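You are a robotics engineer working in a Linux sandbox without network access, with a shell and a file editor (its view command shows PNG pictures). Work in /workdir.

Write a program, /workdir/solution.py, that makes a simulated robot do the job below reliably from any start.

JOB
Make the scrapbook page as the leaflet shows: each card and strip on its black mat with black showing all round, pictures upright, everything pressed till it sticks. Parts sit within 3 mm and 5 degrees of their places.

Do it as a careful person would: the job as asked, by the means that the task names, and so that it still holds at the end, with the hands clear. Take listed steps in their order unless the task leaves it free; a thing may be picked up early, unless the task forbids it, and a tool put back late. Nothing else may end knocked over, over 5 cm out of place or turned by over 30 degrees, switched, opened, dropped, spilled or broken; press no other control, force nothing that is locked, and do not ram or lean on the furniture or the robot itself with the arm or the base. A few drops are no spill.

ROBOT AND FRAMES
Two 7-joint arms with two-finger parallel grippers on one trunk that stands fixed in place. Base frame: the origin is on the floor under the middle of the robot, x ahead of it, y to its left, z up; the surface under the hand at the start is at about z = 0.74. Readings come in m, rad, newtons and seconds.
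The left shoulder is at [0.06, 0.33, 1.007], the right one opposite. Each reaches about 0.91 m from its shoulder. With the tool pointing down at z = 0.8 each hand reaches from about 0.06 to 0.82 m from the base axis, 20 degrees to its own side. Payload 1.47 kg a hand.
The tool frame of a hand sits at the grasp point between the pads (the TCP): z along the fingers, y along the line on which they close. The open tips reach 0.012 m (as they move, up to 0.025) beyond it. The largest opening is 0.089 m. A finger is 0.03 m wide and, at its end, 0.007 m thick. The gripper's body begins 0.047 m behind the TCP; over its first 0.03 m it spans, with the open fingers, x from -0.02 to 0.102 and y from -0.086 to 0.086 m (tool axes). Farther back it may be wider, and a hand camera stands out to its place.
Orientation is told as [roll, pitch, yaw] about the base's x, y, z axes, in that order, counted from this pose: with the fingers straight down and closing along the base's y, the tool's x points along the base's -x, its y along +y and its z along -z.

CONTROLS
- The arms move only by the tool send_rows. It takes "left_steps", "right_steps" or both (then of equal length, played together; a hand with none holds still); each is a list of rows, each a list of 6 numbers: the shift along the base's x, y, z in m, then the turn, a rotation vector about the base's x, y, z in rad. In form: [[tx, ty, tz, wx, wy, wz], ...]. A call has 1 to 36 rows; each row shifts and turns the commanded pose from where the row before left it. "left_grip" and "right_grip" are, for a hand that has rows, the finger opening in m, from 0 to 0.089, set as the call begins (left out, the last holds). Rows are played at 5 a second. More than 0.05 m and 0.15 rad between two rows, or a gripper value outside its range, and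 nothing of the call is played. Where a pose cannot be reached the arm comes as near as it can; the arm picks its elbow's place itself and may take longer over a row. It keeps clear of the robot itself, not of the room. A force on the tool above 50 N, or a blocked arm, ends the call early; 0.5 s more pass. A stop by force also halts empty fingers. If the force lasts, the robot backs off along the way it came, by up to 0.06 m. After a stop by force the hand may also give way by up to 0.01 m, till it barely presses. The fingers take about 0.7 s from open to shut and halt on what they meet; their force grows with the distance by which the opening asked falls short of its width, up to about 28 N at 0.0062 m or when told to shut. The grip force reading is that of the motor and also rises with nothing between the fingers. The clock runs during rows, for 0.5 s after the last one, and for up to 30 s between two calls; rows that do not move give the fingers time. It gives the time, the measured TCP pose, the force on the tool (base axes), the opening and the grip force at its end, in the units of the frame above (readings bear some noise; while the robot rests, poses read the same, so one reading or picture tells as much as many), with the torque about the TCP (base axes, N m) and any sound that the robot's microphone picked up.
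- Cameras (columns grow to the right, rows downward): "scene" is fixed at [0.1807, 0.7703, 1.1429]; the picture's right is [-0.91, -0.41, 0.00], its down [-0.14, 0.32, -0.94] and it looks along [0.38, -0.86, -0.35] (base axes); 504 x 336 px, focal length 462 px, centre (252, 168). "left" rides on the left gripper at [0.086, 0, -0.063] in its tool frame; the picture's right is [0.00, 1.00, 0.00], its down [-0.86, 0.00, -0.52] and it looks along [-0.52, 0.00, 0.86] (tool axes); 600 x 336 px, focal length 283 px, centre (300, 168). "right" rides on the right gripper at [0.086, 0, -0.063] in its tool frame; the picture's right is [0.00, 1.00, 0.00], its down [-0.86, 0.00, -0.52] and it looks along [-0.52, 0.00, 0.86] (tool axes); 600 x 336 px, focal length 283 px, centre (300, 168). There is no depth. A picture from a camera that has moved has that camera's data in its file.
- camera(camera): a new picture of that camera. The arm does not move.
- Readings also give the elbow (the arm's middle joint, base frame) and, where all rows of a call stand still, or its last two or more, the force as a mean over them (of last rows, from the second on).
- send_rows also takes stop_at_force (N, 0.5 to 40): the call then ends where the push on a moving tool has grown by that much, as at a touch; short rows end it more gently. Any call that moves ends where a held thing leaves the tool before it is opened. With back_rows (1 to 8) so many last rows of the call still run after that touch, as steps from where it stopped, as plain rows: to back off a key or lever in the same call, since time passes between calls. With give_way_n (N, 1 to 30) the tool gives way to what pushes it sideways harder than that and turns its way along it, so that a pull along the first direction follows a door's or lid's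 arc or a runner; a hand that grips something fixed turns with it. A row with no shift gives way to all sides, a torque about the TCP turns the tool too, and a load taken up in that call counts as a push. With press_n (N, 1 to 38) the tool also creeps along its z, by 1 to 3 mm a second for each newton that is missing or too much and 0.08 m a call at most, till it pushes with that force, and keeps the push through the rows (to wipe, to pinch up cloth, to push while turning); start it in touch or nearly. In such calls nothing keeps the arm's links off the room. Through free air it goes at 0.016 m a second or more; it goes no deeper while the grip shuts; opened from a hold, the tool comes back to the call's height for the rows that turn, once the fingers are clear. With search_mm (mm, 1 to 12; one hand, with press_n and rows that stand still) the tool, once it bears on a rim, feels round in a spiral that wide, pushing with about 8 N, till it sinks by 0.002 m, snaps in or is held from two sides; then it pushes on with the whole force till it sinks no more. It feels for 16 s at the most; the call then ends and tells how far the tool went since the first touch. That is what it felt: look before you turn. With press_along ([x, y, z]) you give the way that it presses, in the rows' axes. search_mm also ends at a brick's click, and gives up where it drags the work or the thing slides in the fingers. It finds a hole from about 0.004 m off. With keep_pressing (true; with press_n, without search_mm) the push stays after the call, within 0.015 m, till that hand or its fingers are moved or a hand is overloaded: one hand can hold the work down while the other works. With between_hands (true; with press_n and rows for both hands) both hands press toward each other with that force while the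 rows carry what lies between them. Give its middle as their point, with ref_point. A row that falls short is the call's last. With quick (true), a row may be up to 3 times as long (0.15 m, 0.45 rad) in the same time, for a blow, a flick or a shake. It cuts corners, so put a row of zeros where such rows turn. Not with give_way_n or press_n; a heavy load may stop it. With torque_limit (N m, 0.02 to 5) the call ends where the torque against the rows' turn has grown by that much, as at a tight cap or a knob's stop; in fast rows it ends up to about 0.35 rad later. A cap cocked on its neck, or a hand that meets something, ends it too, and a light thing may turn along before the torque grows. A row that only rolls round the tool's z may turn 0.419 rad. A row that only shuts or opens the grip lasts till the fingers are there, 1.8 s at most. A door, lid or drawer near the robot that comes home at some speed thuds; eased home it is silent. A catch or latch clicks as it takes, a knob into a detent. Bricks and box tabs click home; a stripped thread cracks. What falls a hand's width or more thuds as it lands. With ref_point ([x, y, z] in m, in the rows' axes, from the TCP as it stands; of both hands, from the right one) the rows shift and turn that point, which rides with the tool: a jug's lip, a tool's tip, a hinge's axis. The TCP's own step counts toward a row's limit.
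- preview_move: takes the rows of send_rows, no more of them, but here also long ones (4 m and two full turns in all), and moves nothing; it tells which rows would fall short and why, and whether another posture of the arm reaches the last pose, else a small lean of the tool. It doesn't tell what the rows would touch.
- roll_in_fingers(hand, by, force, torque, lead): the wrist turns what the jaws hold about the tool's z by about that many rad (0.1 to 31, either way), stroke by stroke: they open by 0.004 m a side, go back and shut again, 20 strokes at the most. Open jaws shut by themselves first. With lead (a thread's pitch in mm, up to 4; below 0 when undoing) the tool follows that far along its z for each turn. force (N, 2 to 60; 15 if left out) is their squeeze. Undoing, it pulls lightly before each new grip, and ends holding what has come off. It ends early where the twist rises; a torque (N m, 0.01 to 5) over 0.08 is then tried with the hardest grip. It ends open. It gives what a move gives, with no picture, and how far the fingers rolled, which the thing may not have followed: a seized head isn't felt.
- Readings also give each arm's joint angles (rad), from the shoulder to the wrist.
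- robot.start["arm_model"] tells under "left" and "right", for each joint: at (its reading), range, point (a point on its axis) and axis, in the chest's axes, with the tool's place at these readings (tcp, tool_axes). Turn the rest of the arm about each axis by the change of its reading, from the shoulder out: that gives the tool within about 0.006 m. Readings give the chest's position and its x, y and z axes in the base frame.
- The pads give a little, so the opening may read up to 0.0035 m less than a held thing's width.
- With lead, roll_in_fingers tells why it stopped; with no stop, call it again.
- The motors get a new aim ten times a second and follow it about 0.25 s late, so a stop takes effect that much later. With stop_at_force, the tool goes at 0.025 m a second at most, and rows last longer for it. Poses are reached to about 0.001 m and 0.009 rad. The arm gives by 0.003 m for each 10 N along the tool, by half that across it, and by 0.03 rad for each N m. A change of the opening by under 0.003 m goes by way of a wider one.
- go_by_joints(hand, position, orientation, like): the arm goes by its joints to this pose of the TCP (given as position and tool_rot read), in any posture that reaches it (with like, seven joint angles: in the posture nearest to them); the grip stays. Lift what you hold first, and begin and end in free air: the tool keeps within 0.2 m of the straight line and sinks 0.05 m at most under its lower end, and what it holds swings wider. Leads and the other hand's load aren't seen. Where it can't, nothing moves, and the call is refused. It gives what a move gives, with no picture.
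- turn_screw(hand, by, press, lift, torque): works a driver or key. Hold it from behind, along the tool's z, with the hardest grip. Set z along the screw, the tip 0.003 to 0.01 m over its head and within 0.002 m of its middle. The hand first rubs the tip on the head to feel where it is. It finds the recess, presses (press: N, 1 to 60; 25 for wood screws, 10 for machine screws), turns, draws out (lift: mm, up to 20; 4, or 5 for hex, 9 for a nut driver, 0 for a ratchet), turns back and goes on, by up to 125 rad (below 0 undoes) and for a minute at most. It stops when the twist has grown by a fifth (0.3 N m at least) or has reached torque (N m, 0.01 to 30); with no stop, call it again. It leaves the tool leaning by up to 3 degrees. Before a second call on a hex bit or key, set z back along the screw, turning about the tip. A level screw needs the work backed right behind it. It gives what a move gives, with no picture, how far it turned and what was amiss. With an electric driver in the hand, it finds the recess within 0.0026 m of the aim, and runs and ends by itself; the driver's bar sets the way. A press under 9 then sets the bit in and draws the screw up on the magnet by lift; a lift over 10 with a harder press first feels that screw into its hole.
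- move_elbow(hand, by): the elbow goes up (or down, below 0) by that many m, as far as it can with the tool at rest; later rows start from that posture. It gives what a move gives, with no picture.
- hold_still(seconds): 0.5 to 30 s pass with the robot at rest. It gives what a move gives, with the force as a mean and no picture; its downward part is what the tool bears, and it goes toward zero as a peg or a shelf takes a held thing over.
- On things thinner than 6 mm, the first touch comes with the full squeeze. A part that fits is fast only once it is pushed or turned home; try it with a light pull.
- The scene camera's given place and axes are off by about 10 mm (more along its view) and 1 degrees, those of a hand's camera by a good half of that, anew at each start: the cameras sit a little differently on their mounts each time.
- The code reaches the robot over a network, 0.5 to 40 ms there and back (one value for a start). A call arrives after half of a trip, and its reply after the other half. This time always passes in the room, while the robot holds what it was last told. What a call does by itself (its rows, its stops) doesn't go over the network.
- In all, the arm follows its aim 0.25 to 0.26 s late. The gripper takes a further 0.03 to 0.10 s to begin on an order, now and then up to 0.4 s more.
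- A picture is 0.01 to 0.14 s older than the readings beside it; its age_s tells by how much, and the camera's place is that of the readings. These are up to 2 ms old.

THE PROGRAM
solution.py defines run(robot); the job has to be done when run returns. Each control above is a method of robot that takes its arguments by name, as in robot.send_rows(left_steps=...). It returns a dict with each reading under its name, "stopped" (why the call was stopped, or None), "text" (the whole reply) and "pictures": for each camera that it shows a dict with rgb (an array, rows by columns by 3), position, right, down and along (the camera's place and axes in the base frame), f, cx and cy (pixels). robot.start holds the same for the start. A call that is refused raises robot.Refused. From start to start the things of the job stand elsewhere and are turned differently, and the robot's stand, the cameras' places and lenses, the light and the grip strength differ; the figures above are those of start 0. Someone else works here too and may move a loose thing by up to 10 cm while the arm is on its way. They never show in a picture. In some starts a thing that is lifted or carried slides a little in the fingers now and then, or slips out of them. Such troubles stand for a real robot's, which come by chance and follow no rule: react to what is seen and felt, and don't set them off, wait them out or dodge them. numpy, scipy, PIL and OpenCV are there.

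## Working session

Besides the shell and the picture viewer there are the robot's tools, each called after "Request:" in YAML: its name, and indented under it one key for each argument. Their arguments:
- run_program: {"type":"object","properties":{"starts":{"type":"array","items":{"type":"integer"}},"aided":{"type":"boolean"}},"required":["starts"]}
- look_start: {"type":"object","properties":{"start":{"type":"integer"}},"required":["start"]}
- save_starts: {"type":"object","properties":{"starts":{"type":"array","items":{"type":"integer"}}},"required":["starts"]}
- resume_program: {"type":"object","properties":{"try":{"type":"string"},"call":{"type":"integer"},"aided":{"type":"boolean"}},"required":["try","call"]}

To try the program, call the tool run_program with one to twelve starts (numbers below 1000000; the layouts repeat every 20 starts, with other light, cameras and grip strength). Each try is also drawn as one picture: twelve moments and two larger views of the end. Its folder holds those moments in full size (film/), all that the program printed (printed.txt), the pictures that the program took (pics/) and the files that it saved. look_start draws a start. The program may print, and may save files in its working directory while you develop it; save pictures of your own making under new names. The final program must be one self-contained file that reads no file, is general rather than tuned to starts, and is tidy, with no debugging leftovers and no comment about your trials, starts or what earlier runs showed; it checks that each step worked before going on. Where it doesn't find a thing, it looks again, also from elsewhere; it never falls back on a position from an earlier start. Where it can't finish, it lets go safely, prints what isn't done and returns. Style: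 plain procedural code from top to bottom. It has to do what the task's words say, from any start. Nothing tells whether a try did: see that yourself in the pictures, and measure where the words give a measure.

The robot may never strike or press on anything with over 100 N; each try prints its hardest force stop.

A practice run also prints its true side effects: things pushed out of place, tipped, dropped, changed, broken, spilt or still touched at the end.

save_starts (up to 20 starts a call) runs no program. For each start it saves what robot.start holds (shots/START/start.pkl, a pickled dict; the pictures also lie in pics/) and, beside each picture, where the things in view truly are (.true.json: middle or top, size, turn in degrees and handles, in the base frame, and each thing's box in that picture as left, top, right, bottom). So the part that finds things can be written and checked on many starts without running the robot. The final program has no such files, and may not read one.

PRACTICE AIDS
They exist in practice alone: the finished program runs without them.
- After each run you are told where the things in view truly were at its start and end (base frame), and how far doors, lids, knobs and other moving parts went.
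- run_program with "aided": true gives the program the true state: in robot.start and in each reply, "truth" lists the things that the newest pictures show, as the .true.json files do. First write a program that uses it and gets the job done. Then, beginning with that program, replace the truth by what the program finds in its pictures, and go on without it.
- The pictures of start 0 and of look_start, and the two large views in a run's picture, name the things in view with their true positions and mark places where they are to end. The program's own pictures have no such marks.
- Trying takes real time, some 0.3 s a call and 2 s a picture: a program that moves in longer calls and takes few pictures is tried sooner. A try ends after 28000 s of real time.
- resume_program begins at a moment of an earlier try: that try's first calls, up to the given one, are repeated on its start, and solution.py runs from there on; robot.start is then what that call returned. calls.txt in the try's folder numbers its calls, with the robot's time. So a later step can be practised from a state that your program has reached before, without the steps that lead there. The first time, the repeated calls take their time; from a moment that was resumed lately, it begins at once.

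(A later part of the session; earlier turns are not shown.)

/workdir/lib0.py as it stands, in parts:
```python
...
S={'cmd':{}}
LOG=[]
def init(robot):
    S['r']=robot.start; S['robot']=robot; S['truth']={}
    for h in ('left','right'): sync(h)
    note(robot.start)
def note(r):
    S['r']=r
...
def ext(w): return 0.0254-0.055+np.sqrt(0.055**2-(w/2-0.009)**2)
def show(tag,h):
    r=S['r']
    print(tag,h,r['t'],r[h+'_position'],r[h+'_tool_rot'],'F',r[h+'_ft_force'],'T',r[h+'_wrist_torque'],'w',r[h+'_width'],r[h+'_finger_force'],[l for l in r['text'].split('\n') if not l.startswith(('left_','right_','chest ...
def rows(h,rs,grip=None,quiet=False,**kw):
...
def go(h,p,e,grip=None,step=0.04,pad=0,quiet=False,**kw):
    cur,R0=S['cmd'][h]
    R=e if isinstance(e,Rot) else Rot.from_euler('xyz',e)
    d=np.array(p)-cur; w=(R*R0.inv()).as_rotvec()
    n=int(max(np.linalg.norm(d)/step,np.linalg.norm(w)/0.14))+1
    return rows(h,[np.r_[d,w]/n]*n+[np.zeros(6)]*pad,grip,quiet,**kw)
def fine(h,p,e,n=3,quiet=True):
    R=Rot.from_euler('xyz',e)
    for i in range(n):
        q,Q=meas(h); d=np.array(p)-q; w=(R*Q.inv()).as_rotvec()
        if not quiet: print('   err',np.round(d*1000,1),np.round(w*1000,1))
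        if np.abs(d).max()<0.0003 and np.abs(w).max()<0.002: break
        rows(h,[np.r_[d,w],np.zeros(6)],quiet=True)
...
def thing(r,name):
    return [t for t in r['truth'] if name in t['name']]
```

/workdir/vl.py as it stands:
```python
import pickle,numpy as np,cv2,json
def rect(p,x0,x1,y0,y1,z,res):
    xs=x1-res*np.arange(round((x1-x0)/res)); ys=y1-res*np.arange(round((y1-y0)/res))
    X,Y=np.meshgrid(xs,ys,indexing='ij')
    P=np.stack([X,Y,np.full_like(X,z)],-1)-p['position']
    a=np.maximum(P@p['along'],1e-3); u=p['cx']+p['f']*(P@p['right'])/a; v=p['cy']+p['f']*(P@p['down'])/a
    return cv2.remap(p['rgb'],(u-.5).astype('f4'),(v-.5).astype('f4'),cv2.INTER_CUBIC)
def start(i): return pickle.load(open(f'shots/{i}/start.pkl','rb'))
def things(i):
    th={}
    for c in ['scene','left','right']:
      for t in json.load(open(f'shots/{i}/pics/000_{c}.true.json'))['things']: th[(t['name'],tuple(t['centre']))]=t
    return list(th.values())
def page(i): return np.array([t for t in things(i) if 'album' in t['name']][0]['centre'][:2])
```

View /workdir/v/a.png

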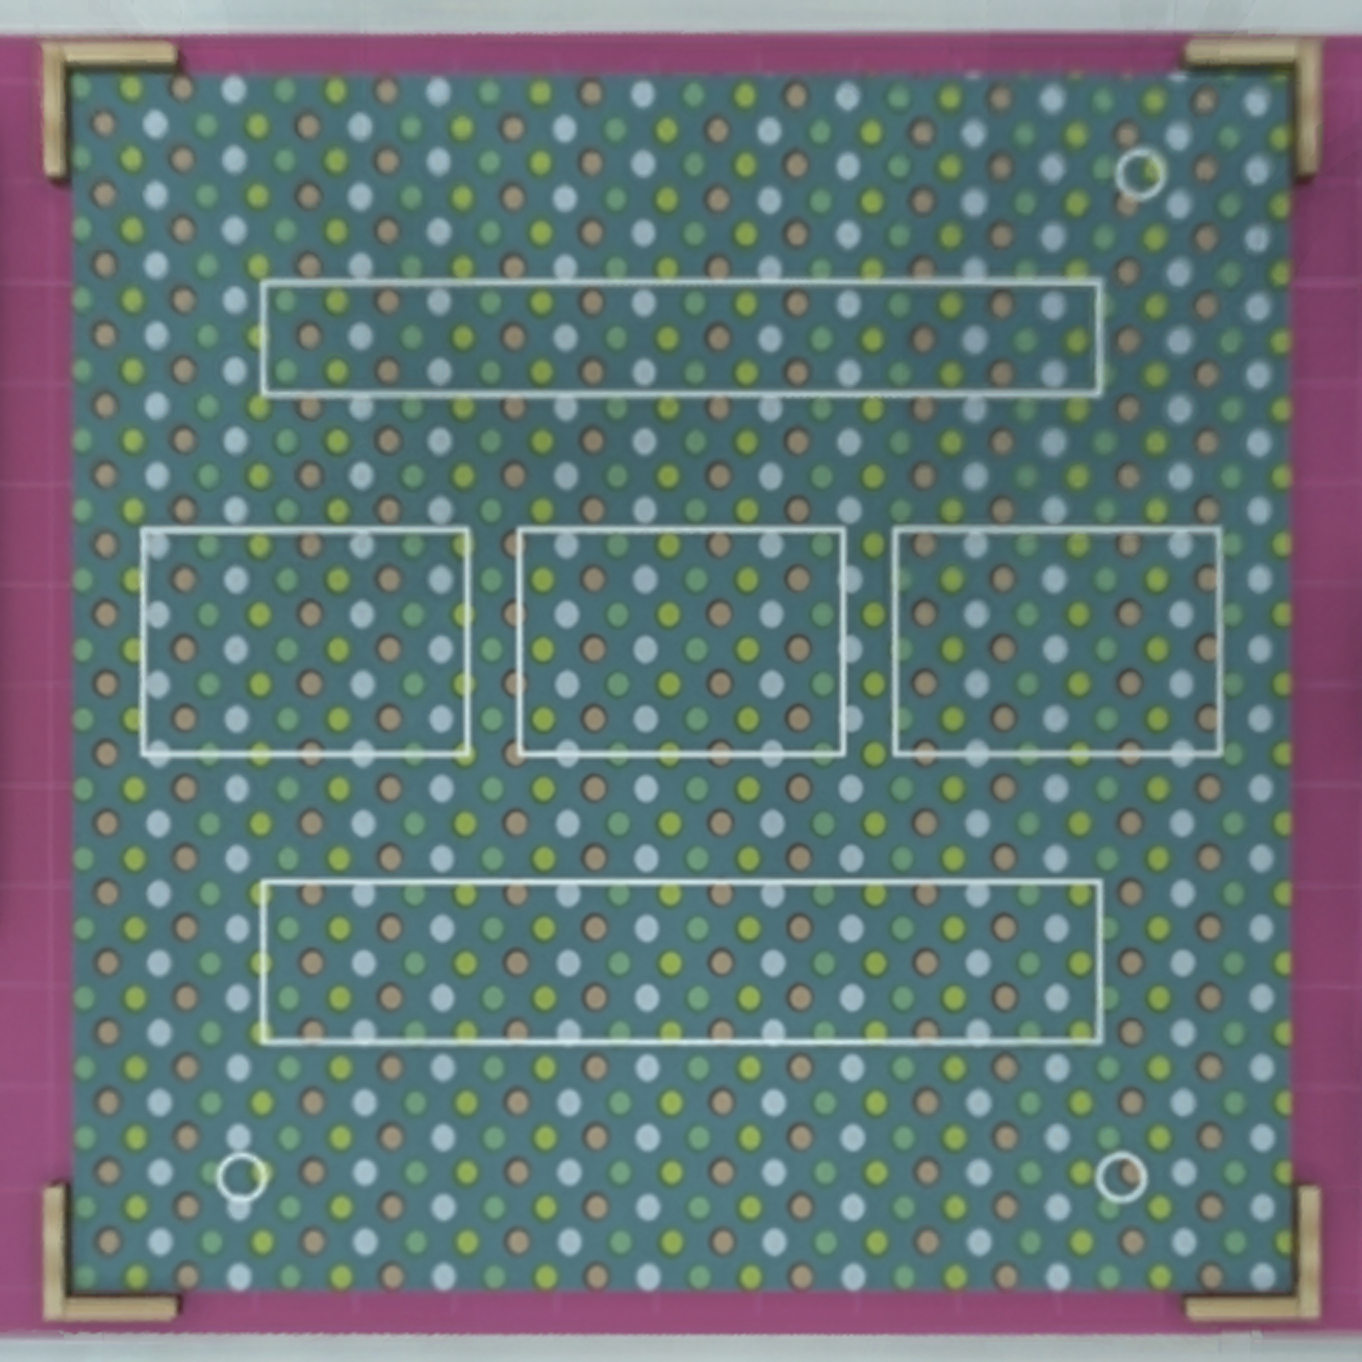

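```bash
cd /workdir; cat > an4.py <<'E'
from vl import *
from scipy import ndimage as ndi
from scipy.optimize import minimize
M=np.load('page.npy'); g=M.min(2)*0+M[...,0]
res=.5
def samp(u,v): return ndi.map_coordinates(g,[(170-u)/res,(170-v)/res],order=3)
def ridge(fix,c,lo,hi):
    t=np.linspace(lo,hi,100); o=np.linspace(-2.5,2.5,101); O,T=np.meshgrid(o,t,indexing='ij')
    pr=np.median(samp(c+O,T) if fix=='u' else samp(T,c+O),1); w=np.clip(pr-(pr.max()+pr.min())/2,0,None)
    return c+(w*o).sum()/w.sum(),(w>0).sum()*.05
for nm,u,v,h,w in (('thin',85.5,0,27.8,209),('L',10,94,56.3,81.3),('M',10,0,56.3,81.3),('R',10,-94,56.3,81.3),('broad',-70,0,40.3,209)):
    a,wa=ridge('u',u+h/2,v-w/2+3,v+w/2-3); b,_=ridge('u',u-h/2,v-w/2+3,v+w/2-3); c,_=ridge('v',v+w/2,u-h/2+3,u+h/2-3); d,_=ridge('v',v-w/2,u-h/2+3,u+h/2-3)
    print(nm,np.round([(a+b)/2,(c+d)/2,a-b,c-d,wa],2))
th=np.linspace(0,6.283,60)
for x0 in ((126.6,-114.6),(-124,110),(-124,-110)):
    print(minimize(lambda x:-samp(x[0]+x[2]*np.cos(th),x[1]+x[2]*np.sin(th)).mean(),[*x0,5.5],method='Nelder-Mead').x.round(2))
L=pickle.load(open('runs/004_start13/log.pkl','rb')); im=np.rot90(L[0][2]['pictures']['right']['rgb'],2).copy()
# page corners in the panel, by edge fits
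G=im.astype('f4').mean(2); c0=(np.array([[645,197],[1156,195],[1170,710],[638,715]])+.5)/3-.5
lines=[]
for i in range(4):
    a,b=c0[i],c0[(i+1)%4]; t=(b-a)/np.linalg.norm(b-a); n=np.array([t[1],-t[0]]); pts=[]
    for s in np.linspace(.08,.92,40):
        o=np.linspace(-3,3,61); q=a+(b-a)*s+o[:,None]*n; pr=ndi.map_coordinates(G,[q[:,1],q[:,0]],order=3); pts.append(q[np.gradient(pr).argmax()])
    l=cv2.fitLine(np.array(pts,'f4'),cv2.DIST_HUBER,0,.01,.01).ravel(); lines.append(np.cross([l[2],l[3],1],[l[2]+l[0],l[3]+l[1],1]))
C=np.array([(lambda x:x[:2]/x[2])(np.cross(lines[i-1],lines[i])) for i in range(4)],'f4')
D=np.array([[-1,-1],[1,-1],[1,1],[-1,1]],'f4')*152.8*4+680.5
W=cv2.warpPerspective(im,cv2.getPerspectiveTransform(C,D.astype('f4')),(1362,1362),flags=cv2.INTER_CUBIC)
W=(W*1.5).clip(0,255).astype('u1')
for u,v in ((126.8,-114.4),(-124,110),(-124,-110)):
    cv2.drawMarker(W,(int(680.5-4*v),int(680.5-4*u)),(0,255,255),cv2.MARKER_CROSS,200,1)
for u,v,h,w in ((85.7,0,30,211),(10,94,58,83),(10,0,58,83),(10,-94,58,83),(-70,0,42,211)):
    cv2.rectangle(W,(int(680.5-4*v-2*w),int(680.5-4*u-2*h)),(int(680.5-4*v+2*w),int(680.5-4*u+2*h)),(0,255,255),1)
cv2.imwrite('v/a.png',W[...,::-1])
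E
python3 an4.py
```

```text
thin [ 8.5730e+01 -1.0000e-01  2.8100e+01  2.0906e+02  1.9500e+00]
L [ 9.74 93.93 56.09 81.03  1.95]
M [ 9.76 -0.1  56.17 80.94  1.75]
R [  9.81 -94.11  56.09  81.08   2.05]
broad [-7.0230e+01 -1.5000e-01  3.9970e+01  2.0919e+02  1.6000e+00]
[ 126.54 -114.74    5.39]
[-124.07  109.78    5.54]
[-124.14 -110.11    5.44]
```

View /workdir/v/a.png

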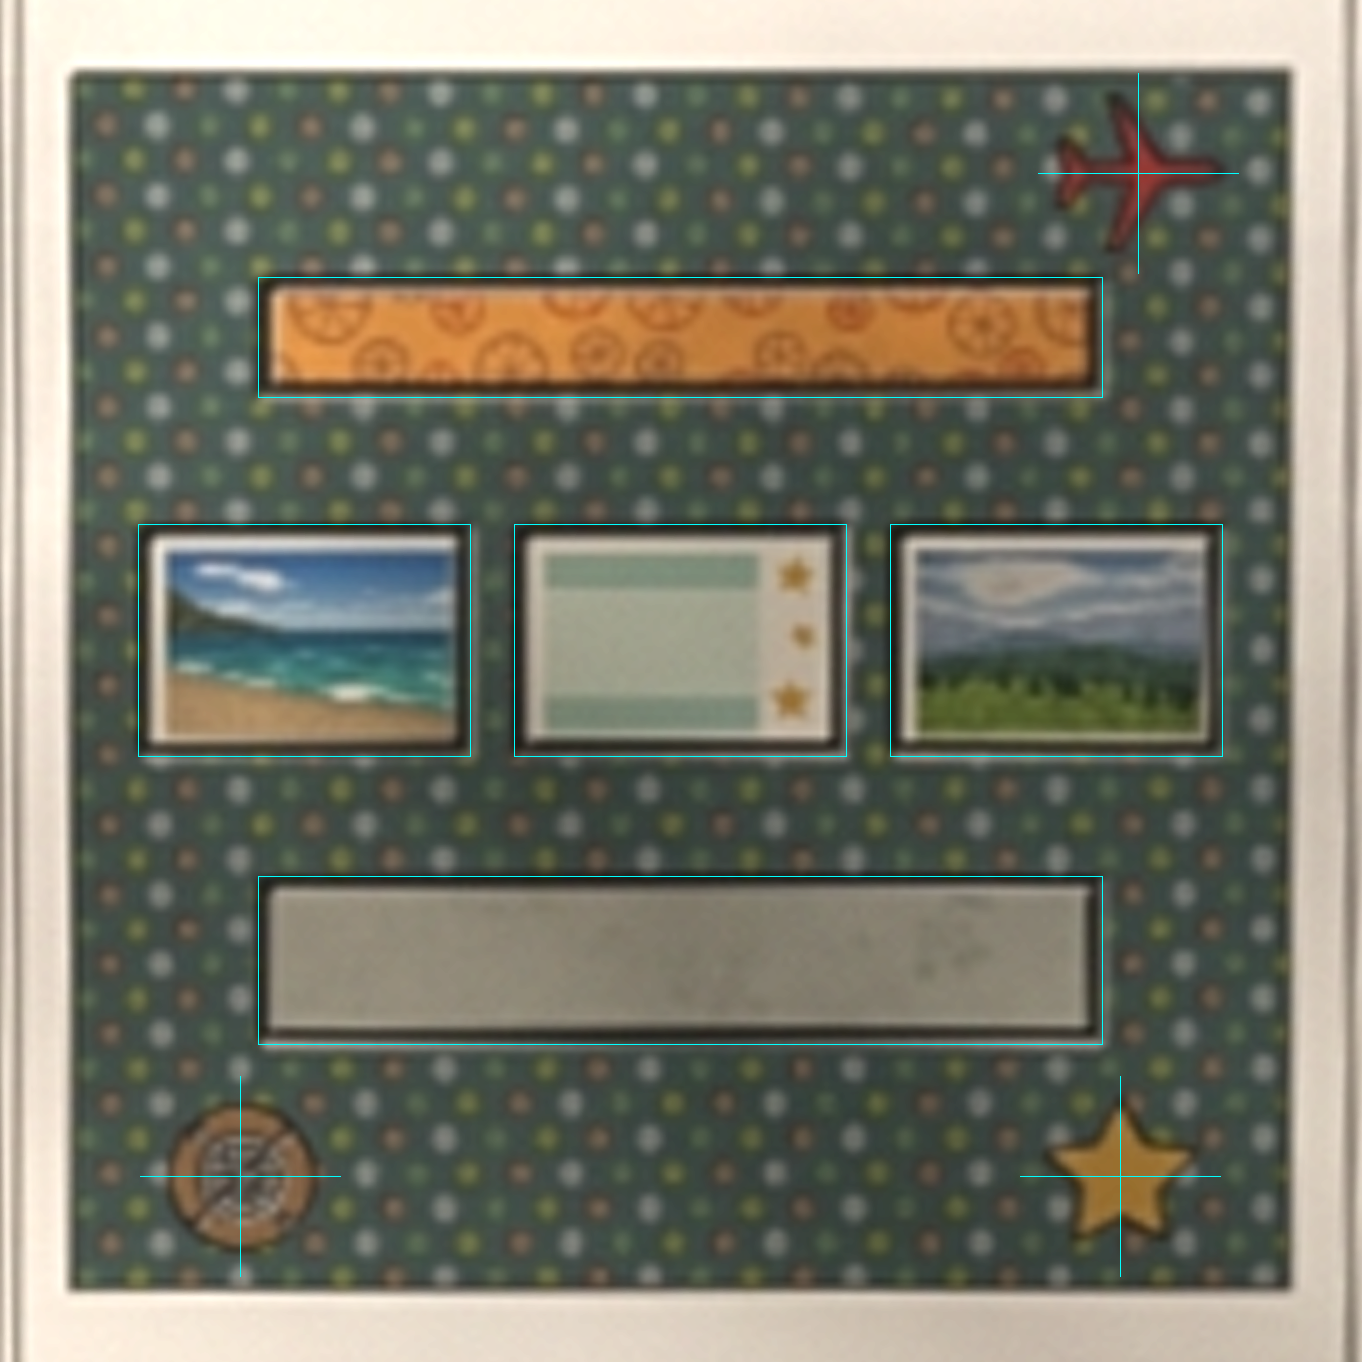

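```bash
cd /workdir; cat >> lib0.py <<'E'
from scipy.optimize import least_squares
H=np.pi/2
SG={'left':1,'right':-1}
def fk(h,q):
    m=S['robot'].start['arm_model'][h]
    p=np.array(m['tcp']); A=np.array(m['tool_axes']).T
    for i in range(6,-1,-1):
        R=Rot.from_rotvec(np.array(m['axis'][i])*(q[i]-m['at'][i])).as_matrix(); o=np.array(m['point'][i])
        p=o+R@(p-o); A=R@A
    return p+S['robot'].start['chest position'],A
D0=np.diag([-1.,1,-1])
def ik(h,p,e):
    A=Rot.from_euler('xyz',e).as_matrix()@D0
    b=-SG[h]*np.arctan2(p[1]-0.33*SG[h],p[0]-0.06)
    q7=(SG[h]*e[2]+b)%(2*np.pi)-np.pi
    def full(x): return np.array([x[0],x[1],0,x[2],x[3],x[4],x[5]])
    def f(x):
        a,B=fk(h,full(x)); return np.r_[a-p,0.2*Rot.from_matrix(B@A.T).as_rotvec()]
    s=least_squares(f,[b,0.3,1.8,0,1.0,q7]); return full(s.x),np.abs(s.fun).max()
def jgo(h,p,e,quiet=False):
    q,err=ik(h,np.array(p),e); t0=S['r']['t']
    r=S['robot'].go_by_joints(hand=h,position=[float(v) for v in p],orientation=[float(v) for v in e],like=[float(v) for v in q]); note(r)
    S['cmd'][h]=(np.array(p,float),Rot.from_euler('xyz',e))
    if not quiet: show('jgo',h); print('     want',q.round(3),round(err,4),'got',r[h+'_joint angles'],'dt %.1f'%(r['t']-t0))
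Z=np.zeros(6)
def dz(d): return np.array([0,0,d,0,0,0.])
def hold(h,s=0.5):
    note(S['robot'].hold_still(seconds=s)); show('hold',h)
def tr(h,name,near):
    r=S['robot'].camera(camera=h); LOG.append(('tr',h,r,S['r'])); pickle.dump(LOG,open('log.pkl','wb'))
    t=min(thing(r,name),key=lambda t:np.hypot(t['centre'][0]-near[0],t['centre'][1]-near[1])); print('   TRUTH',{k:v for k,v in t.items() if k!='size'}); return t
import sys
def tofile(): sys.stdout=open('out.txt','w',buffering=1)
E
cat lib0.py > solution.py; cat >> solution.py <<'E'
def run(robot):
    tofile(); init(robot)
    px,py=thing(robot.start,'album')[0]['centre'][:2]
    jgo('left',[0.4,py+0.45,1.03],[0,0,H])
    h='right'; e=[0,0,-H]; W=0.058
    src=[px+0.005,py-0.332]; dst=[px+0.01,py]
    jgo(h,[*src,0.85],e); rows(h,[Z]*3,grip=W+0.012)
    zg=0.7548+ext(W)
    go(h,[*src,zg],e,step=0.02,pad=1); fine(h,[*src,zg],e,2); show('at',h)
    rows(h,[Z]*4,grip=W-0.008); tr(h,'mat',src)
    go(h,[*src,0.84],e,step=0.02); tr(h,'mat',src)
    jgo(h,[*dst,0.84],e); tr(h,'mat',dst)
    def setdown():
        go(h,[*dst,zg-0.006+0.004],e,step=0.02,pad=1); fine(h,[*dst,zg-0.002],e,2); show('at',h); tr(h,'mat',dst)
        rows(h,[dz(-0.001)]*8,stop_at_force=2); hold(h); tr(h,'mat',dst)
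        rows(h,[Z]*3,grip=W+0.01); go(h,[*dst,0.80],e); tr(h,'mat',dst)
    def pull():
        go(h,[*dst,0.79],e,grip=W+0.01,pad=3); go(h,[*dst,zg-0.006],e,step=0.01,pad=1); fine(h,[*dst,zg-0.006],e,2)
        rows(h,[Z]*4,grip=W-0.008); r=rows(h,[dz(0.001)]*6,stop_at_force=4); t=tr(h,'mat',dst)
        return t['centre'][2]>0.752
    setdown()
    for F in (0,3,6,10,15,25):
        if F:
            rows(h,[Z]*4,grip=0.0); go(h,[*dst,0.752+0.0247+0.003],e)
            rows(h,[dz(-0.001)]*8,stop_at_force=2); rows(h,[Z]*10,press_n=F); go(h,[*dst,0.80],e)
        free=pull(); print('=========== pressed',F,'free',free)
        if free: setdown()
        else: break
    rows(h,[Z]*3,grip=W+0.01); go(h,[*dst,0.85],e)
E
```

```text
(no output)
```

Request:
run_program:
  starts: [12]
  aided: true

```text
start 12: the program ran to its end; ended at 160 s after 151 calls; force stops 0; side effects: none; picture: runs/006_start12/film.png
truly, at the start (base frame, m): thin black strip middle [0.52, 0.185, 0.756], turned 0.0 degrees; orange pattern strip middle [0.52, 0.13, 0.756], turned 0.0 degrees; small black mat middle [0.595, -0.392, 0.756], turned -90.0 degrees; small beach print middle [0.595, -0.278, 0.756], turned -90.0 degrees; small black mat middle [0.485, -0.392, 0.756], turned -90.0 degrees; motto card middle [0.485, -0.278, 0.756], turned -90.0 degrees; small black mat middle [0.375, -0.392, 0.756], turned -90.0 degrees; small hills print middle [0.375, -0.278, 0.756], turned -90.0 degrees; broad black strip middle [0.52, 0.314, 0.756], turned 0.0 degrees; grey marbled band middle [0.52, 0.246, 0.756], turned 0.0 degrees; gold chipboard star middle [0.362, 0.145, 0.757], turned -90.0 degrees; brown chipboard compass middle [0.36, 0.215, 0.756], turned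 -90.0 degrees; red chipboard aeroplane middle [0.36, 0.285, 0.757], turned -90.0 degrees; polka-dot album page middle [0.48, -0.06, 0.747], turned -90.0 degrees; pink project board middle [0.48, -0.06, 0.747], turned -90.0 degrees; scrapbook page leaflet middle [0.81, -0.024, 0.873], turned -92.0 degrees
truly, at the end (base frame, m): thin black strip middle [0.52, 0.185, 0.756], turned 0.0 degrees; orange pattern strip middle [0.52, 0.13, 0.756], turned 0.0 degrees; small beach print middle [0.595, -0.278, 0.756], turned -90.0 degrees; small black mat middle [0.49, -0.06, 0.75], turned -90.0 degrees; motto card middle [0.485, -0.278, 0.756], turned -90.0 degrees; small black mat middle [0.375, -0.392, 0.756], turned -90.0 degrees; small hills print middle [0.375, -0.278, 0.756], turned -90.0 degrees; broad black strip middle [0.52, 0.314, 0.756], turned 0.0 degrees; grey marbled band middle [0.52, 0.246, 0.756], turned 0.0 degrees; gold chipboard star middle [0.362, 0.145, 0.757], turned -90.0 degrees; brown chipboard compass middle [0.36, 0.215, 0.756], turned -90.0 degrees; red chipboard aeroplane middle [0.36, 0.285, 0.757], turned -90.0 degrees; polka-dot album page middle [0.481, -0.059, 0.747], turned -90.0 degrees; pink project board middle [0.48, -0.06, 0.747], turned -90.0 degrees; scrapbook page leaflet middle [0.81, -0.024, 0.873], turned -92.0 degrees
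```

```bash
cd /workdir; cat > sh.sh <<'E'
sed -e "s/'name': //; s/'box.*//; s/stopped in row \([0-9]*\) ([a-z]* hand): the force on the tool changed by as much as was asked[^\"]*/TOUCH\1/; s/ T \[[^]]*\]//; s/'foot_top_z'/z/; s/ \[\]$//; s/rows right/r/; s/rows left/l/; s/'centre': //" "$1" | cut -c1-${2:-260}
E
bash sh.sh runs/006_start12/out.txt | awk 'NR<=34 || /====|TOUCH|press|TRUTH/' | head -90
```

```text
jgo left 1.9 [0.3993, 0.3907, 1.0297] [0.003, 0.002, 1.572] F [-0.1, -0.2, 0.0] w 0.089 0.0
     want [-0.175 -0.454  0.     2.295 -0.     1.301 -1.746] 0.0 got [-0.164, -0.452, -0.012, 2.293, -0.003, 1.304, -1.742] dt 1.9
jgo right 4.8 [0.4854, -0.3921, 0.85] [0.002, 0.002, -1.569] F [0.5, 0.1, 0.9] w 0.0886 0.1
     want [-0.145  0.045  0.     2.357  0.     0.74  -1.715] 0.0 got [0.037, 0.045, -0.183, 2.356, 0.016, 0.74, -1.731] dt 2.9
r 6.2 [0.4853, -0.3921, 0.8501] [0.002, 0.002, -1.569] F [0.3, 1.2, -0.4] w 0.0698 0.0
r 7.7 [0.4847, -0.3917, 0.7767] [0.0, 0.002, -1.569] F [0.0, -0.3, -0.4] w 0.0698 0.1
at right 9.6 [0.4857, -0.3924, 0.7765] [-0.007, -0.002, -1.578] F [0.0, 0.0, 0.6] w 0.0698 0.1
r 11.1 [0.4865, -0.3924, 0.7767] [0.0, -0.003, -1.578] F [-0.3, 0.9, 2.7] w 0.0581 22.4
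   TRUTH {'small black mat', [0.486, -0.392, 0.756], 'yaw': -90.0, 'tilt': 0, z: [0.754, 0.758]}
r 12.5 [0.4844, -0.3928, 0.8403] [0.002, -0.004, -1.569] F [0.2, 0.4, 0.3] w 0.0581 22.1
   TRUTH {'small black mat', [0.485, -0.392, 0.82], 'yaw': -90.0, 'tilt': 1, z: [0.818, 0.822]}
jgo right 14.9 [0.4904, -0.0618, 0.84] [0.0, -0.004, -1.572] F [-0.7, 0.1, 0.4] w 0.0581 22.2
     want [ 0.561  0.29   0.     2.062  0.     0.789 -1.01 ] 0.0 got [0.52, 0.288, 0.04, 2.063, -0.019, 0.792, -0.997] dt 2.4
   TRUTH {'small black mat', [0.49, -0.061, 0.82], 'yaw': -90.0, 'tilt': 0, z: [0.817, 0.822]}
r 17.2 [0.4906, -0.0598, 0.7752] [0.0, -0.004, -1.572] F [0.2, 0.1, -0.5] w 0.0581 21.7
at right 19.1 [0.4894, -0.0604, 0.7741] [0.007, 0.002, -1.564] F [0.0, 0.6, 0.2] w 0.0581 22.5
   TRUTH {'small black mat', [0.49, -0.059, 0.753], 'yaw': -89.0, 'tilt': 1, z: [0.751, 0.756]}
r 20.6 [0.4894, -0.0595, 0.771] [0.007, 0.0, -1.564] F [0.7, 0.3, 1.6] w 0.0581 22.2 ["TOUCH5"]
hold right 21.6 [0.4893, -0.0595, 0.7708] [0.007, 0.002, -1.564] F [-0.1, -0.1, -0.4] w 0.0581 21.6
   TRUTH {'small black mat', [0.49, -0.059, 0.75], 'yaw': -89.0, 'tilt': 1, z: [0.748, 0.753]}
r 23.0 [0.489, -0.0588, 0.7708] [0.007, 0.002, -1.564] F [0.6, -0.4, -0.8] w 0.068 0.2
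r 23.9 [0.4901, -0.0586, 0.8008] [0.0, -0.003, -1.572] F [-0.4, -1.4, -0.1] w 0.068 0.0
   TRUTH {'small black mat', [0.489, -0.059, 0.75], 'yaw': -89.0, 'tilt': 0, z: [0.748, 0.752]}
r 25.3 [0.4897, -0.0599, 0.7897] [0.0, -0.003, -1.572] F [0.1, -0.6, 0.7] w 0.068 0.1
r 26.5 [0.4896, -0.0594, 0.771] [0.0, -0.003, -1.572] F [0.1, 0.3, -0.2] w 0.068 0.0
r 29.9 [0.4895, -0.0593, 0.7699] [-0.006, 0.003, -1.573] F [0.5, 0.4, 0.1] w 0.0585 21.7
r 31.6 [0.4906, -0.0616, 0.7759] [-0.006, 0.003, -1.573] F [-0.1, -0.4, 0.6] w 0.0585 22.1
   TRUTH {'small black mat', [0.49, -0.061, 0.756], 'yaw': -89.0, 'tilt': 0, z: [0.754, 0.758]}
=========== pressed 0 free True
r 32.6 [0.4906, -0.0612, 0.7735] [0.0, -0.004, -1.573] F [-0.1, -0.1, -0.1] w 0.0585 21.8
at right 34.5 [0.4894, -0.0596, 0.7748] [0.0, -0.003, -1.573] F [0.1, 0.2, -0.6] w 0.0585 21.8
   TRUTH {'small black mat', [0.489, -0.059, 0.755], 'yaw': -89.0, 'tilt': 1, z: [0.753, 0.757]}
r 36.4 [0.4902, -0.0602, 0.7704] [0.007, 0.002, -1.573] F [-0.3, 0.0, -0.6] w 0.0585 21.8 ["TOUCH6"]
hold right 37.4 [0.4903, -0.0601, 0.7705] [0.007, 0.002, -1.573] F [-0.3, -0.1, 0.5] w 0.0585 21.8
   TRUTH {'small black mat', [0.49, -0.059, 0.75], 'yaw': -90.0, 'tilt': 1, z: [0.748, 0.753]}
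   TRUTH {'small black mat', [0.49, -0.06, 0.75], 'yaw': -90.0, 'tilt': 0, z: [0.748, 0.752]}
r 44.0 [0.4901, -0.0597, 0.7763] [0.0, -0.004, -1.572] F [-0.5, 0.0, 0.3] w 0.0003 20.9 ["TOUCH6"]
   TRUTH {'small black mat', [0.491, -0.06, 0.756], 'yaw': -90.0, 'tilt': 0, z: [0.754, 0.758]}
=========== pressed 3 free True
   TRUTH {'small black mat', [0.49, -0.059, 0.754], 'yaw': -90.0, 'tilt': 0, z: [0.752, 0.757]}
r 59.6 [0.4908, -0.0595, 0.7697] [-0.001, -0.003, -1.572] F [0.0, -0.9, 1.1] w 0.0578 21.9 ["TOUCH6"]
   TRUTH {'small black mat', [0.491, -0.059, 0.75], 'yaw': -90.0, 'tilt': 0, z: [0.748, 0.752]}
   TRUTH {'small black mat', [0.491, -0.059, 0.75], 'yaw': -90.0, 'tilt': 0, z: [0.748, 0.752]}
r 67.5 [0.4905, -0.0602, 0.7764] [0.0, -0.002, -1.572] F [-0.5, -0.6, 0.5] w 0.0003 22.0 ["TOUCH7"]
   TRUTH {'small black mat', [0.49, -0.058, 0.755], 'yaw': -90.0, 'tilt': 0, z: [0.752, 0.757]}
=========== pressed 6 free True
   TRUTH {'small black mat', [0.49, -0.058, 0.754], 'yaw': -90.0, 'tilt': 0, z: [0.751, 0.756]}
r 83.0 [0.4898, -0.0599, 0.7706] [0.004, 0.0, -1.571] F [-0.3, 0.8, 0.9] w 0.0579 21.9 ["TOUCH5"]
   TRUTH {'small black mat', [0.49, -0.058, 0.75], 'yaw': -90.0, 'tilt': 0, z: [0.748, 0.753]}
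   TRUTH {'small black mat', [0.49, -0.058, 0.75], 'yaw': -90.0, 'tilt': 0, z: [0.748, 0.752]}
r 90.7 [0.4892, -0.0604, 0.7764] [-0.002, -0.002, -1.571] F [0.7, 0.5, 0.4] w 0.0 20.9 ["TOUCH6"]
   TRUTH {'small black mat', [0.49, -0.057, 0.756], 'yaw': -90.0, 'tilt': 0, z: [0.754, 0.758]}
=========== pressed 10 free True
   TRUTH {'small black mat', [0.49, -0.058, 0.754], 'yaw': -90.0, 'tilt': 0, z: [0.752, 0.756]}
r 106.6 [0.49, -0.061, 0.77] [0.003, 0.002, -1.571] F [1.0, -0.2, 1.0] w 0.0581 21.9 ["TOUCH8"]
   TRUTH {'small black mat', [0.49, -0.058, 0.75], 'yaw': -90.0, 'tilt': 0, z: [0.748, 0.752]}
   TRUTH {'small black mat', [0.49, -0.058, 0.75], 'yaw': -90.0, 'tilt': 0, z: [0.748, 0.752]}
r 114.4 [0.49, -0.0594, 0.7761] [-0.002, -0.001, -1.566] F [0.6, 0.0, 0.4] w 0.0001 21.3 ["TOUCH6"]
   TRUTH {'small black mat', [0.491, -0.057, 0.754], 'yaw': -90.0, 'tilt': 0, z: [0.752, 0.756]}
=========== pressed 15 free True
   TRUTH {'small black mat', [0.489, -0.058, 0.753], 'yaw': -90.0, 'tilt': 0, z: [0.751, 0.755]}
r 130.7 [0.4873, -0.0618, 0.7705] [0.0, 0.0, -1.569] F [0.4, 0.0, -0.3] w 0.0581 21.1 ["TOUCH7"]
   TRUTH {'small black mat', [0.487, -0.059, 0.75], 'yaw': -90.0, 'tilt': 0, z: [0.748, 0.752]}
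   TRUTH {'small black mat', [0.487, -0.059, 0.75], 'yaw': -90.0, 'tilt': 0, z: [0.748, 0.752]}
r 138.2 [0.4916, -0.0583, 0.7764] [-0.003, -0.002, -1.569] F [-0.5, 0.4, 1.1] w 0.0001 21.0 ["TOUCH5"]
   TRUTH {'small black mat', [0.49, -0.059, 0.753], 'yaw': -90.0, 'tilt': 0, z: [0.751, 0.755]}
=========== pressed 25 free True
   TRUTH {'small black mat', [0.49, -0.06, 0.755], 'yaw': -90.0, 'tilt': 0, z: [0.752, 0.757]}
r 154.3 [0.4901, -0.0601, 0.7698] [0.002, -0.004, -1.576] F [-0.3, -0.7, -0.2] w 0.058 21.9 ["TOUCH7"]
   TRUTH {'small black mat', [0.49, -0.059, 0.75], 'yaw': -90.0, 'tilt': 0, z: [0.748, 0.752]}
   TRUTH {'small black mat', [0.49, -0.06, 0.75], 'yaw': -90.0, 'tilt': 0, z: [0.748, 0.752]}
```

```bash
cd /workdir; bash sh.sh runs/006_start12/out.txt | awk '/pressed 10/,/pressed 25/' | grep -v "^at"; python3 -c "
import pickle,numpy as np,cv2
L=pickle.load(open('runs/006_start12/log.pkl','rb'))
ims=[l[2]['pictures']['right']['rgb'] for l in L]
cv2.imwrite('v/a.png',np.vstack([np.hstack(ims[0:3]),np.hstack(ims[3:6]),np.hstack(ims[-4:-1])])[...,::-1])
print([t for t in L[-1][2]['truth'] if 'page' in t['name']])"
```

```text
=========== pressed 10 free True
r 102.6 [0.4901, -0.0594, 0.77] [-0.002, -0.001, -1.571] F [-0.8, -0.1, 1.7] w 0.0581 22.0
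   TRUTH {'small black mat', [0.49, -0.058, 0.754], 'yaw': -90.0, 'tilt': 0, z: [0.752, 0.756]}
r 106.6 [0.49, -0.061, 0.77] [0.003, 0.002, -1.571] F [1.0, -0.2, 1.0] w 0.0581 21.9 ["TOUCH8"]
hold right 107.7 [0.4899, -0.0613, 0.7701] [0.005, 0.002, -1.571] F [0.3, 0.0, -0.5] w 0.0581 22.0
   TRUTH {'small black mat', [0.49, -0.058, 0.75], 'yaw': -90.0, 'tilt': 0, z: [0.748, 0.752]}
r 109.1 [0.4899, -0.0612, 0.7701] [0.005, 0.002, -1.571] F [-0.3, -0.4, 0.1] w 0.0679 0.1
r 109.8 [0.4895, -0.0589, 0.8] [-0.002, -0.001, -1.566] F [0.4, -0.3, 0.4] w 0.0679 0.0
   TRUTH {'small black mat', [0.49, -0.058, 0.75], 'yaw': -90.0, 'tilt': 0, z: [0.748, 0.752]}
r 111.8 [0.4898, -0.0588, 0.8004] [-0.002, -0.001, -1.566] F [0.3, 0.2, -0.6] w 0.0001 20.8
r 112.7 [0.489, -0.0601, 0.7792] [-0.002, -0.003, -1.566] F [0.2, 0.2, -0.2] w 0.0001 21.5
r 114.4 [0.49, -0.0594, 0.7761] [-0.002, -0.001, -1.566] F [0.6, 0.0, 0.4] w 0.0001 21.3 ["TOUCH6"]
r 116.9 [0.4905, -0.0592, 0.7764] [0.002, 0.0, -1.564] F [-5.3, -2.0, 14.8] w 0.0001 22.1
r 117.7 [0.4899, -0.0615, 0.7917] [-0.004, -0.003, -1.574] F [-0.7, -1.1, -0.1] w 0.0001 21.7
r 119.0 [0.4893, -0.0614, 0.782] [-0.004, -0.002, -1.574] F [0.2, -0.8, -0.6] w 0.0685 0.1
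r 120.1 [0.4906, -0.0621, 0.7665] [-0.004, -0.002, -1.574] F [-1.2, -1.9, 7.7] w 0.0691 2.2
r 124.1 [0.4899, -0.06, 0.7708] [0.0, 0.0, -1.569] F [0.0, 0.5, -0.5] w 0.0581 21.5
r 125.8 [0.491, -0.0594, 0.7753] [0.0, 0.0, -1.569] F [0.8, -0.1, 0.7] w 0.0581 21.0
   TRUTH {'small black mat', [0.491, -0.057, 0.754], 'yaw': -90.0, 'tilt': 0, z: [0.752, 0.756]}
=========== pressed 15 free True
r 126.8 [0.4912, -0.0594, 0.7707] [0.0, 0.0, -1.569] F [-4.5, -1.5, 8.4] w 0.0581 20.8
   TRUTH {'small black mat', [0.489, -0.058, 0.753], 'yaw': -90.0, 'tilt': 0, z: [0.751, 0.755]}
r 130.7 [0.4873, -0.0618, 0.7705] [0.0, 0.0, -1.569] F [0.4, 0.0, -0.3] w 0.0581 21.1 ["TOUCH7"]
hold right 131.7 [0.4874, -0.0617, 0.7705] [0.0, 0.0, -1.569] F [0.4, 0.7, -0.3] w 0.0581 21.4
   TRUTH {'small black mat', [0.487, -0.059, 0.75], 'yaw': -90.0, 'tilt': 0, z: [0.748, 0.752]}
r 133.1 [0.4874, -0.0617, 0.7705] [0.0, 0.0, -1.569] F [-0.2, 0.7, 0.2] w 0.0679 0.0
r 133.8 [0.4901, -0.0597, 0.799] [0.0, 0.0, -1.569] F [-0.2, -0.7, -0.2] w 0.0679 0.1
   TRUTH {'small black mat', [0.487, -0.059, 0.75], 'yaw': -90.0, 'tilt': 0, z: [0.748, 0.752]}
r 135.8 [0.4905, -0.0595, 0.7993] [-0.003, -0.002, -1.569] F [1.2, 0.2, 0.0] w 0.0001 20.9
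r 136.6 [0.4907, -0.0587, 0.7792] [-0.002, -0.002, -1.569] F [0.1, 0.8, 0.0] w 0.0001 20.9
r 138.2 [0.4916, -0.0583, 0.7764] [-0.003, -0.002, -1.569] F [-0.5, 0.4, 1.1] w 0.0001 21.0 ["TOUCH5"]
r 140.7 [0.4925, -0.0575, 0.7762] [0.002, 0.0, -1.567] F [-7.3, -5.5, 24.6] w 0.0001 22.7
r 141.4 [0.4877, -0.0616, 0.7863] [-0.003, -0.002, -1.569] F [0.2, -0.1, -0.7] w 0.0001 20.6
r 142.8 [0.4888, -0.063, 0.7779] [-0.006, -0.002, -1.574] F [0.0, 0.2, -0.8] w 0.0678 0.1
r 143.9 [0.4897, -0.0615, 0.7659] [-0.009, 0.0, -1.574] F [-4.5, -3.6, 17.2] w 0.0708 7.0
r 147.7 [0.4897, -0.059, 0.7696] [0.0, 0.002, -1.569] F [-2.4, -0.5, 4.1] w 0.058 21.8
r 149.4 [0.4901, -0.06, 0.7729] [0.0, 0.002, -1.569] F [0.3, -0.4, 0.4] w 0.058 21.9
   TRUTH {'small black mat', [0.49, -0.059, 0.753], 'yaw': -90.0, 'tilt': 0, z: [0.751, 0.755]}
=========== pressed 25 free True
[{'name': 'polka-dot album page', 'centre': [0.481, -0.059, 0.747], 'size': [0.305, 0.305, 0.002], 'yaw': -90.0, 'tilt': 0, 'foot_top_z': [0.746, 0.748]}, {'name': 'scrapbook page leaflet', 'centre': [0.81, -0.024, 0.873], 'size': [0.42, 0.193, 0.265], 'yaw': -92.0, 'tilt': 0, 'foot_top_z': [0.74, 1.005]}]
```

View /workdir/v/a.png

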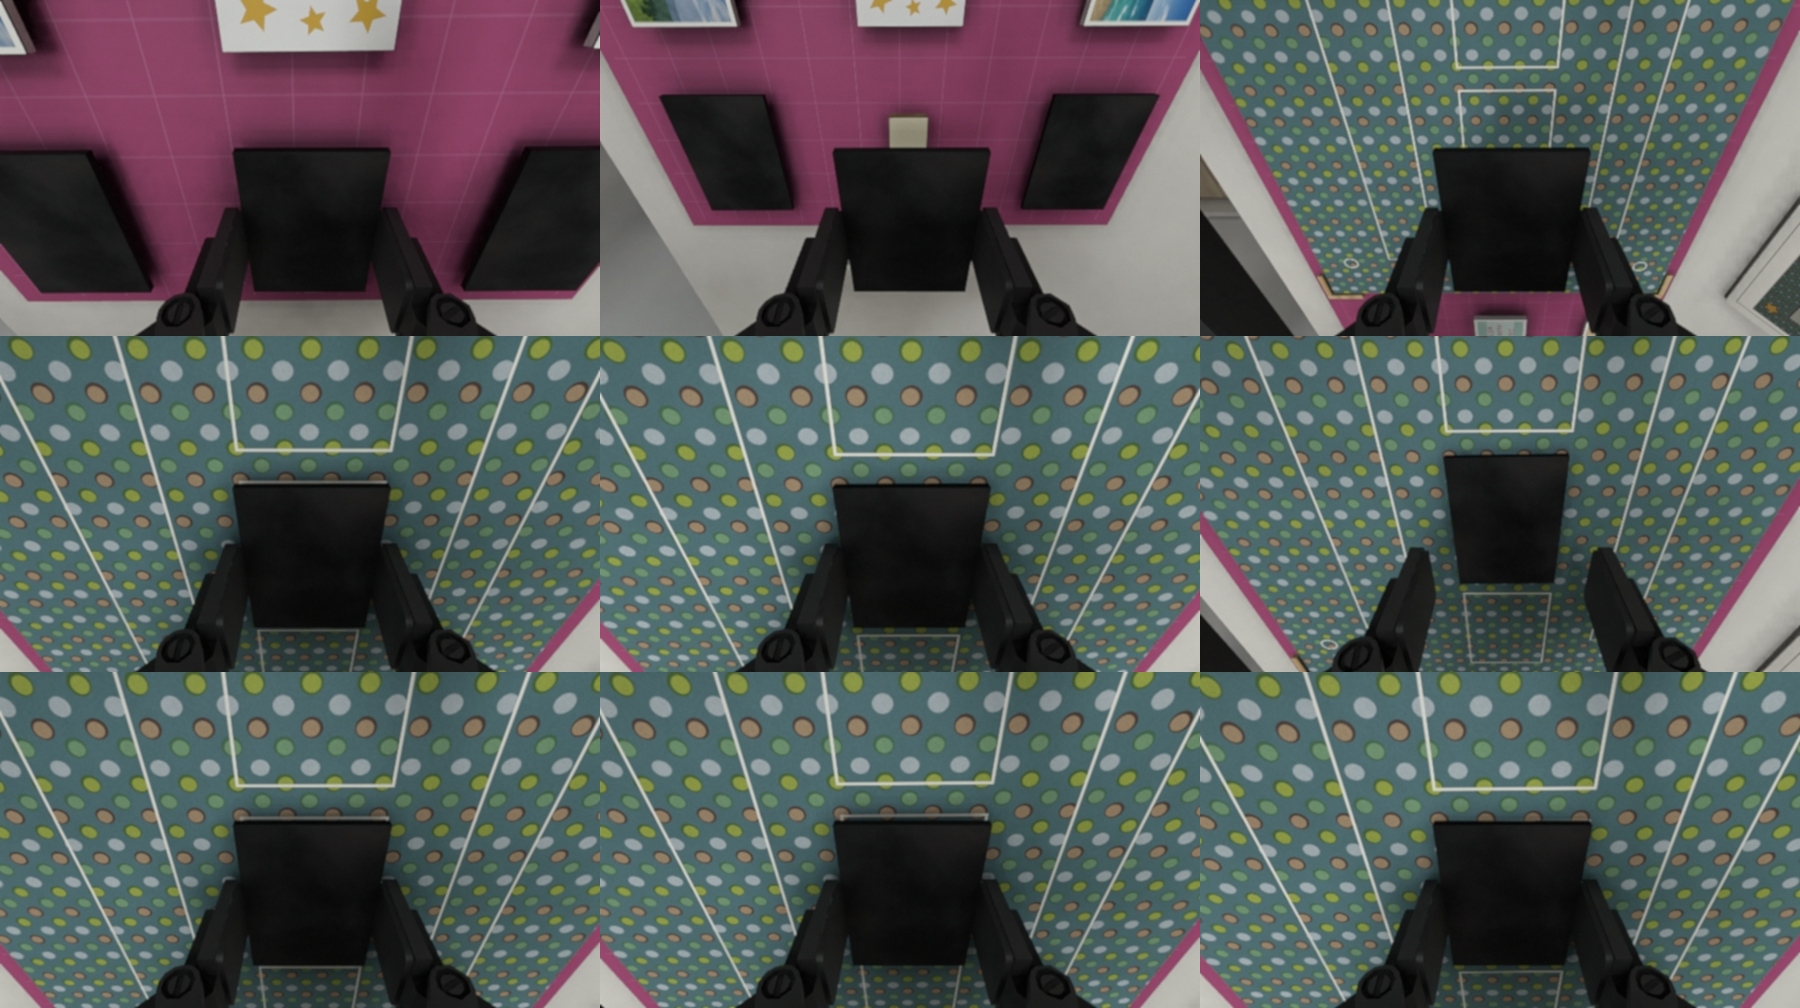

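```bash
cd /workdir; python3 -c "
import pickle,numpy as np,cv2
L=pickle.load(open('runs/006_start12/log.pkl','rb'))
for l in L[3:]:
    r=l[2]; P=[t for t in r['truth'] if 'album' in t['name']][0]; M=min([t for t in r['truth'] if 'mat' in t['name']],key=lambda t:abs(t['centre'][1]+.06))
    print(l[3]['t'],P['centre'],P['tilt'],P['foot_top_z'],'| mat',M['centre'],M['foot_top_z'],l[3]['right_ft_force'], set(M)-set(P))
"; cat runs/006_start12/printed.txt | head; grep -i -E "sound|click|heard" runs/006_start12/out.txt | head
```

```text
19.1 [0.48, -0.06, 0.747] 0 [0.746, 0.748] | mat [0.49, -0.059, 0.753] [0.751, 0.756] [0.0, 0.6, 0.2] set()
21.6 [0.48, -0.06, 0.747] 0 [0.746, 0.748] | mat [0.49, -0.059, 0.75] [0.748, 0.753] [-0.1, -0.1, -0.4] set()
23.9 [0.48, -0.06, 0.747] 0 [0.746, 0.748] | mat [0.489, -0.059, 0.75] [0.748, 0.752] [-0.4, -1.4, -0.1] set()
31.6 [0.48, -0.06, 0.747] 0 [0.746, 0.748] | mat [0.49, -0.061, 0.756] [0.754, 0.758] [-0.1, -0.4, 0.6] set()
34.5 [0.48, -0.06, 0.747] 0 [0.746, 0.748] | mat [0.489, -0.059, 0.755] [0.753, 0.757] [0.1, 0.2, -0.6] set()
37.4 [0.48, -0.06, 0.747] 0 [0.746, 0.748] | mat [0.49, -0.059, 0.75] [0.748, 0.753] [-0.3, -0.1, 0.5] set()
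39.5 [0.48, -0.06, 0.747] 0 [0.746, 0.748] | mat [0.49, -0.06, 0.75] [0.748, 0.752] [-0.4, -0.6, -0.1] set()
54.9 [0.48, -0.06, 0.747] 0 [0.746, 0.748] | mat [0.491, -0.06, 0.756] [0.754, 0.758] [0.1, -0.4, -0.1] set()
57.8 [0.48, -0.06, 0.747] 0 [0.746, 0.748] | mat [0.49, -0.059, 0.754] [0.752, 0.757] [0.6, 0.4, -0.1] set()
60.7 [0.48, -0.06, 0.747] 0 [0.746, 0.748] | mat [0.491, -0.059, 0.75] [0.748, 0.752] [0.3, 0.4, -0.4] set()
62.9 [0.48, -0.06, 0.747] 0 [0.746, 0.748] | mat [0.491, -0.059, 0.75] [0.748, 0.752] [-0.3, -0.2, 0.9] set()
78.4 [0.48, -0.06, 0.747] 0 [0.746, 0.748] | mat [0.49, -0.058, 0.755] [0.752, 0.757] [0.0, -0.5, 0.2] set()
81.3 [0.481, -0.06, 0.747] 0 [0.746, 0.748] | mat [0.49, -0.058, 0.754] [0.751, 0.756] [0.8, 0.9, 0.2] set()
84.1 [0.481, -0.06, 0.747] 0 [0.746, 0.748] | mat [0.49, -0.058, 0.75] [0.748, 0.753] [-0.6, 0.0, -0.8] set()
86.2 [0.481, -0.06, 0.747] 0 [0.746, 0.748] | mat [0.49, -0.058, 0.75] [0.748, 0.752] [0.6, -0.3, 0.0] set()
101.6 [0.481, -0.059, 0.747] 0 [0.746, 0.748] | mat [0.49, -0.057, 0.756] [0.754, 0.758] [-0.3, 1.4, 0.3] set()
104.5 [0.481, -0.059, 0.747] 0 [0.746, 0.748] | mat [0.49, -0.058, 0.754] [0.752, 0.756] [-1.0, -0.3, -0.2] set()
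107.7 [0.481, -0.06, 0.747] 0 [0.746, 0.748] | mat [0.49, -0.058, 0.75] [0.748, 0.752] [0.3, 0.0, -0.5] set()
109.8 [0.481, -0.06, 0.747] 0 [0.746, 0.748] | mat [0.49, -0.058, 0.75] [0.748, 0.752] [0.4, -0.3, 0.4] set()
125.8 [0.481, -0.059, 0.747] 0 [0.746, 0.748] | mat [0.491, -0.057, 0.754] [0.752, 0.756] [0.8, -0.1, 0.7] set()
128.7 [0.481, -0.06, 0.747] 0 [0.746, 0.748] | mat [0.489, -0.058, 0.753] [0.751, 0.755] [0.4, 0.6, 0.2] set()
131.7 [0.481, -0.06, 0.747] 0 [0.746, 0.748] | mat [0.487, -0.059, 0.75] [0.748, 0.752] [0.4, 0.7, -0.3] set()
133.8 [0.481, -0.06, 0.747] 0 [0.746, 0.748] | mat [0.487, -0.059, 0.75] [0.748, 0.752] [-0.2, -0.7, -0.2] set()
149.4 [0.481, -0.059, 0.747] 0 [0.746, 0.748] | mat [0.49, -0.059, 0.753] [0.751, 0.755] [0.3, -0.4, 0.4] set()
152.3 [0.481, -0.059, 0.747] 0 [0.746, 0.748] | mat [0.49, -0.06, 0.755] [0.752, 0.757] [-0.8, -0.4, 0.1] set()
155.4 [0.481, -0.059, 0.747] 0 [0.746, 0.748] | mat [0.49, -0.059, 0.75] [0.748, 0.752] [0.7, 0.2, 1.4] set()
157.6 [0.481, -0.059, 0.747] 0 [0.746, 0.748] | mat [0.49, -0.06, 0.75] [0.748, 0.752] [-0.1, -0.1, -1.6] set()
```

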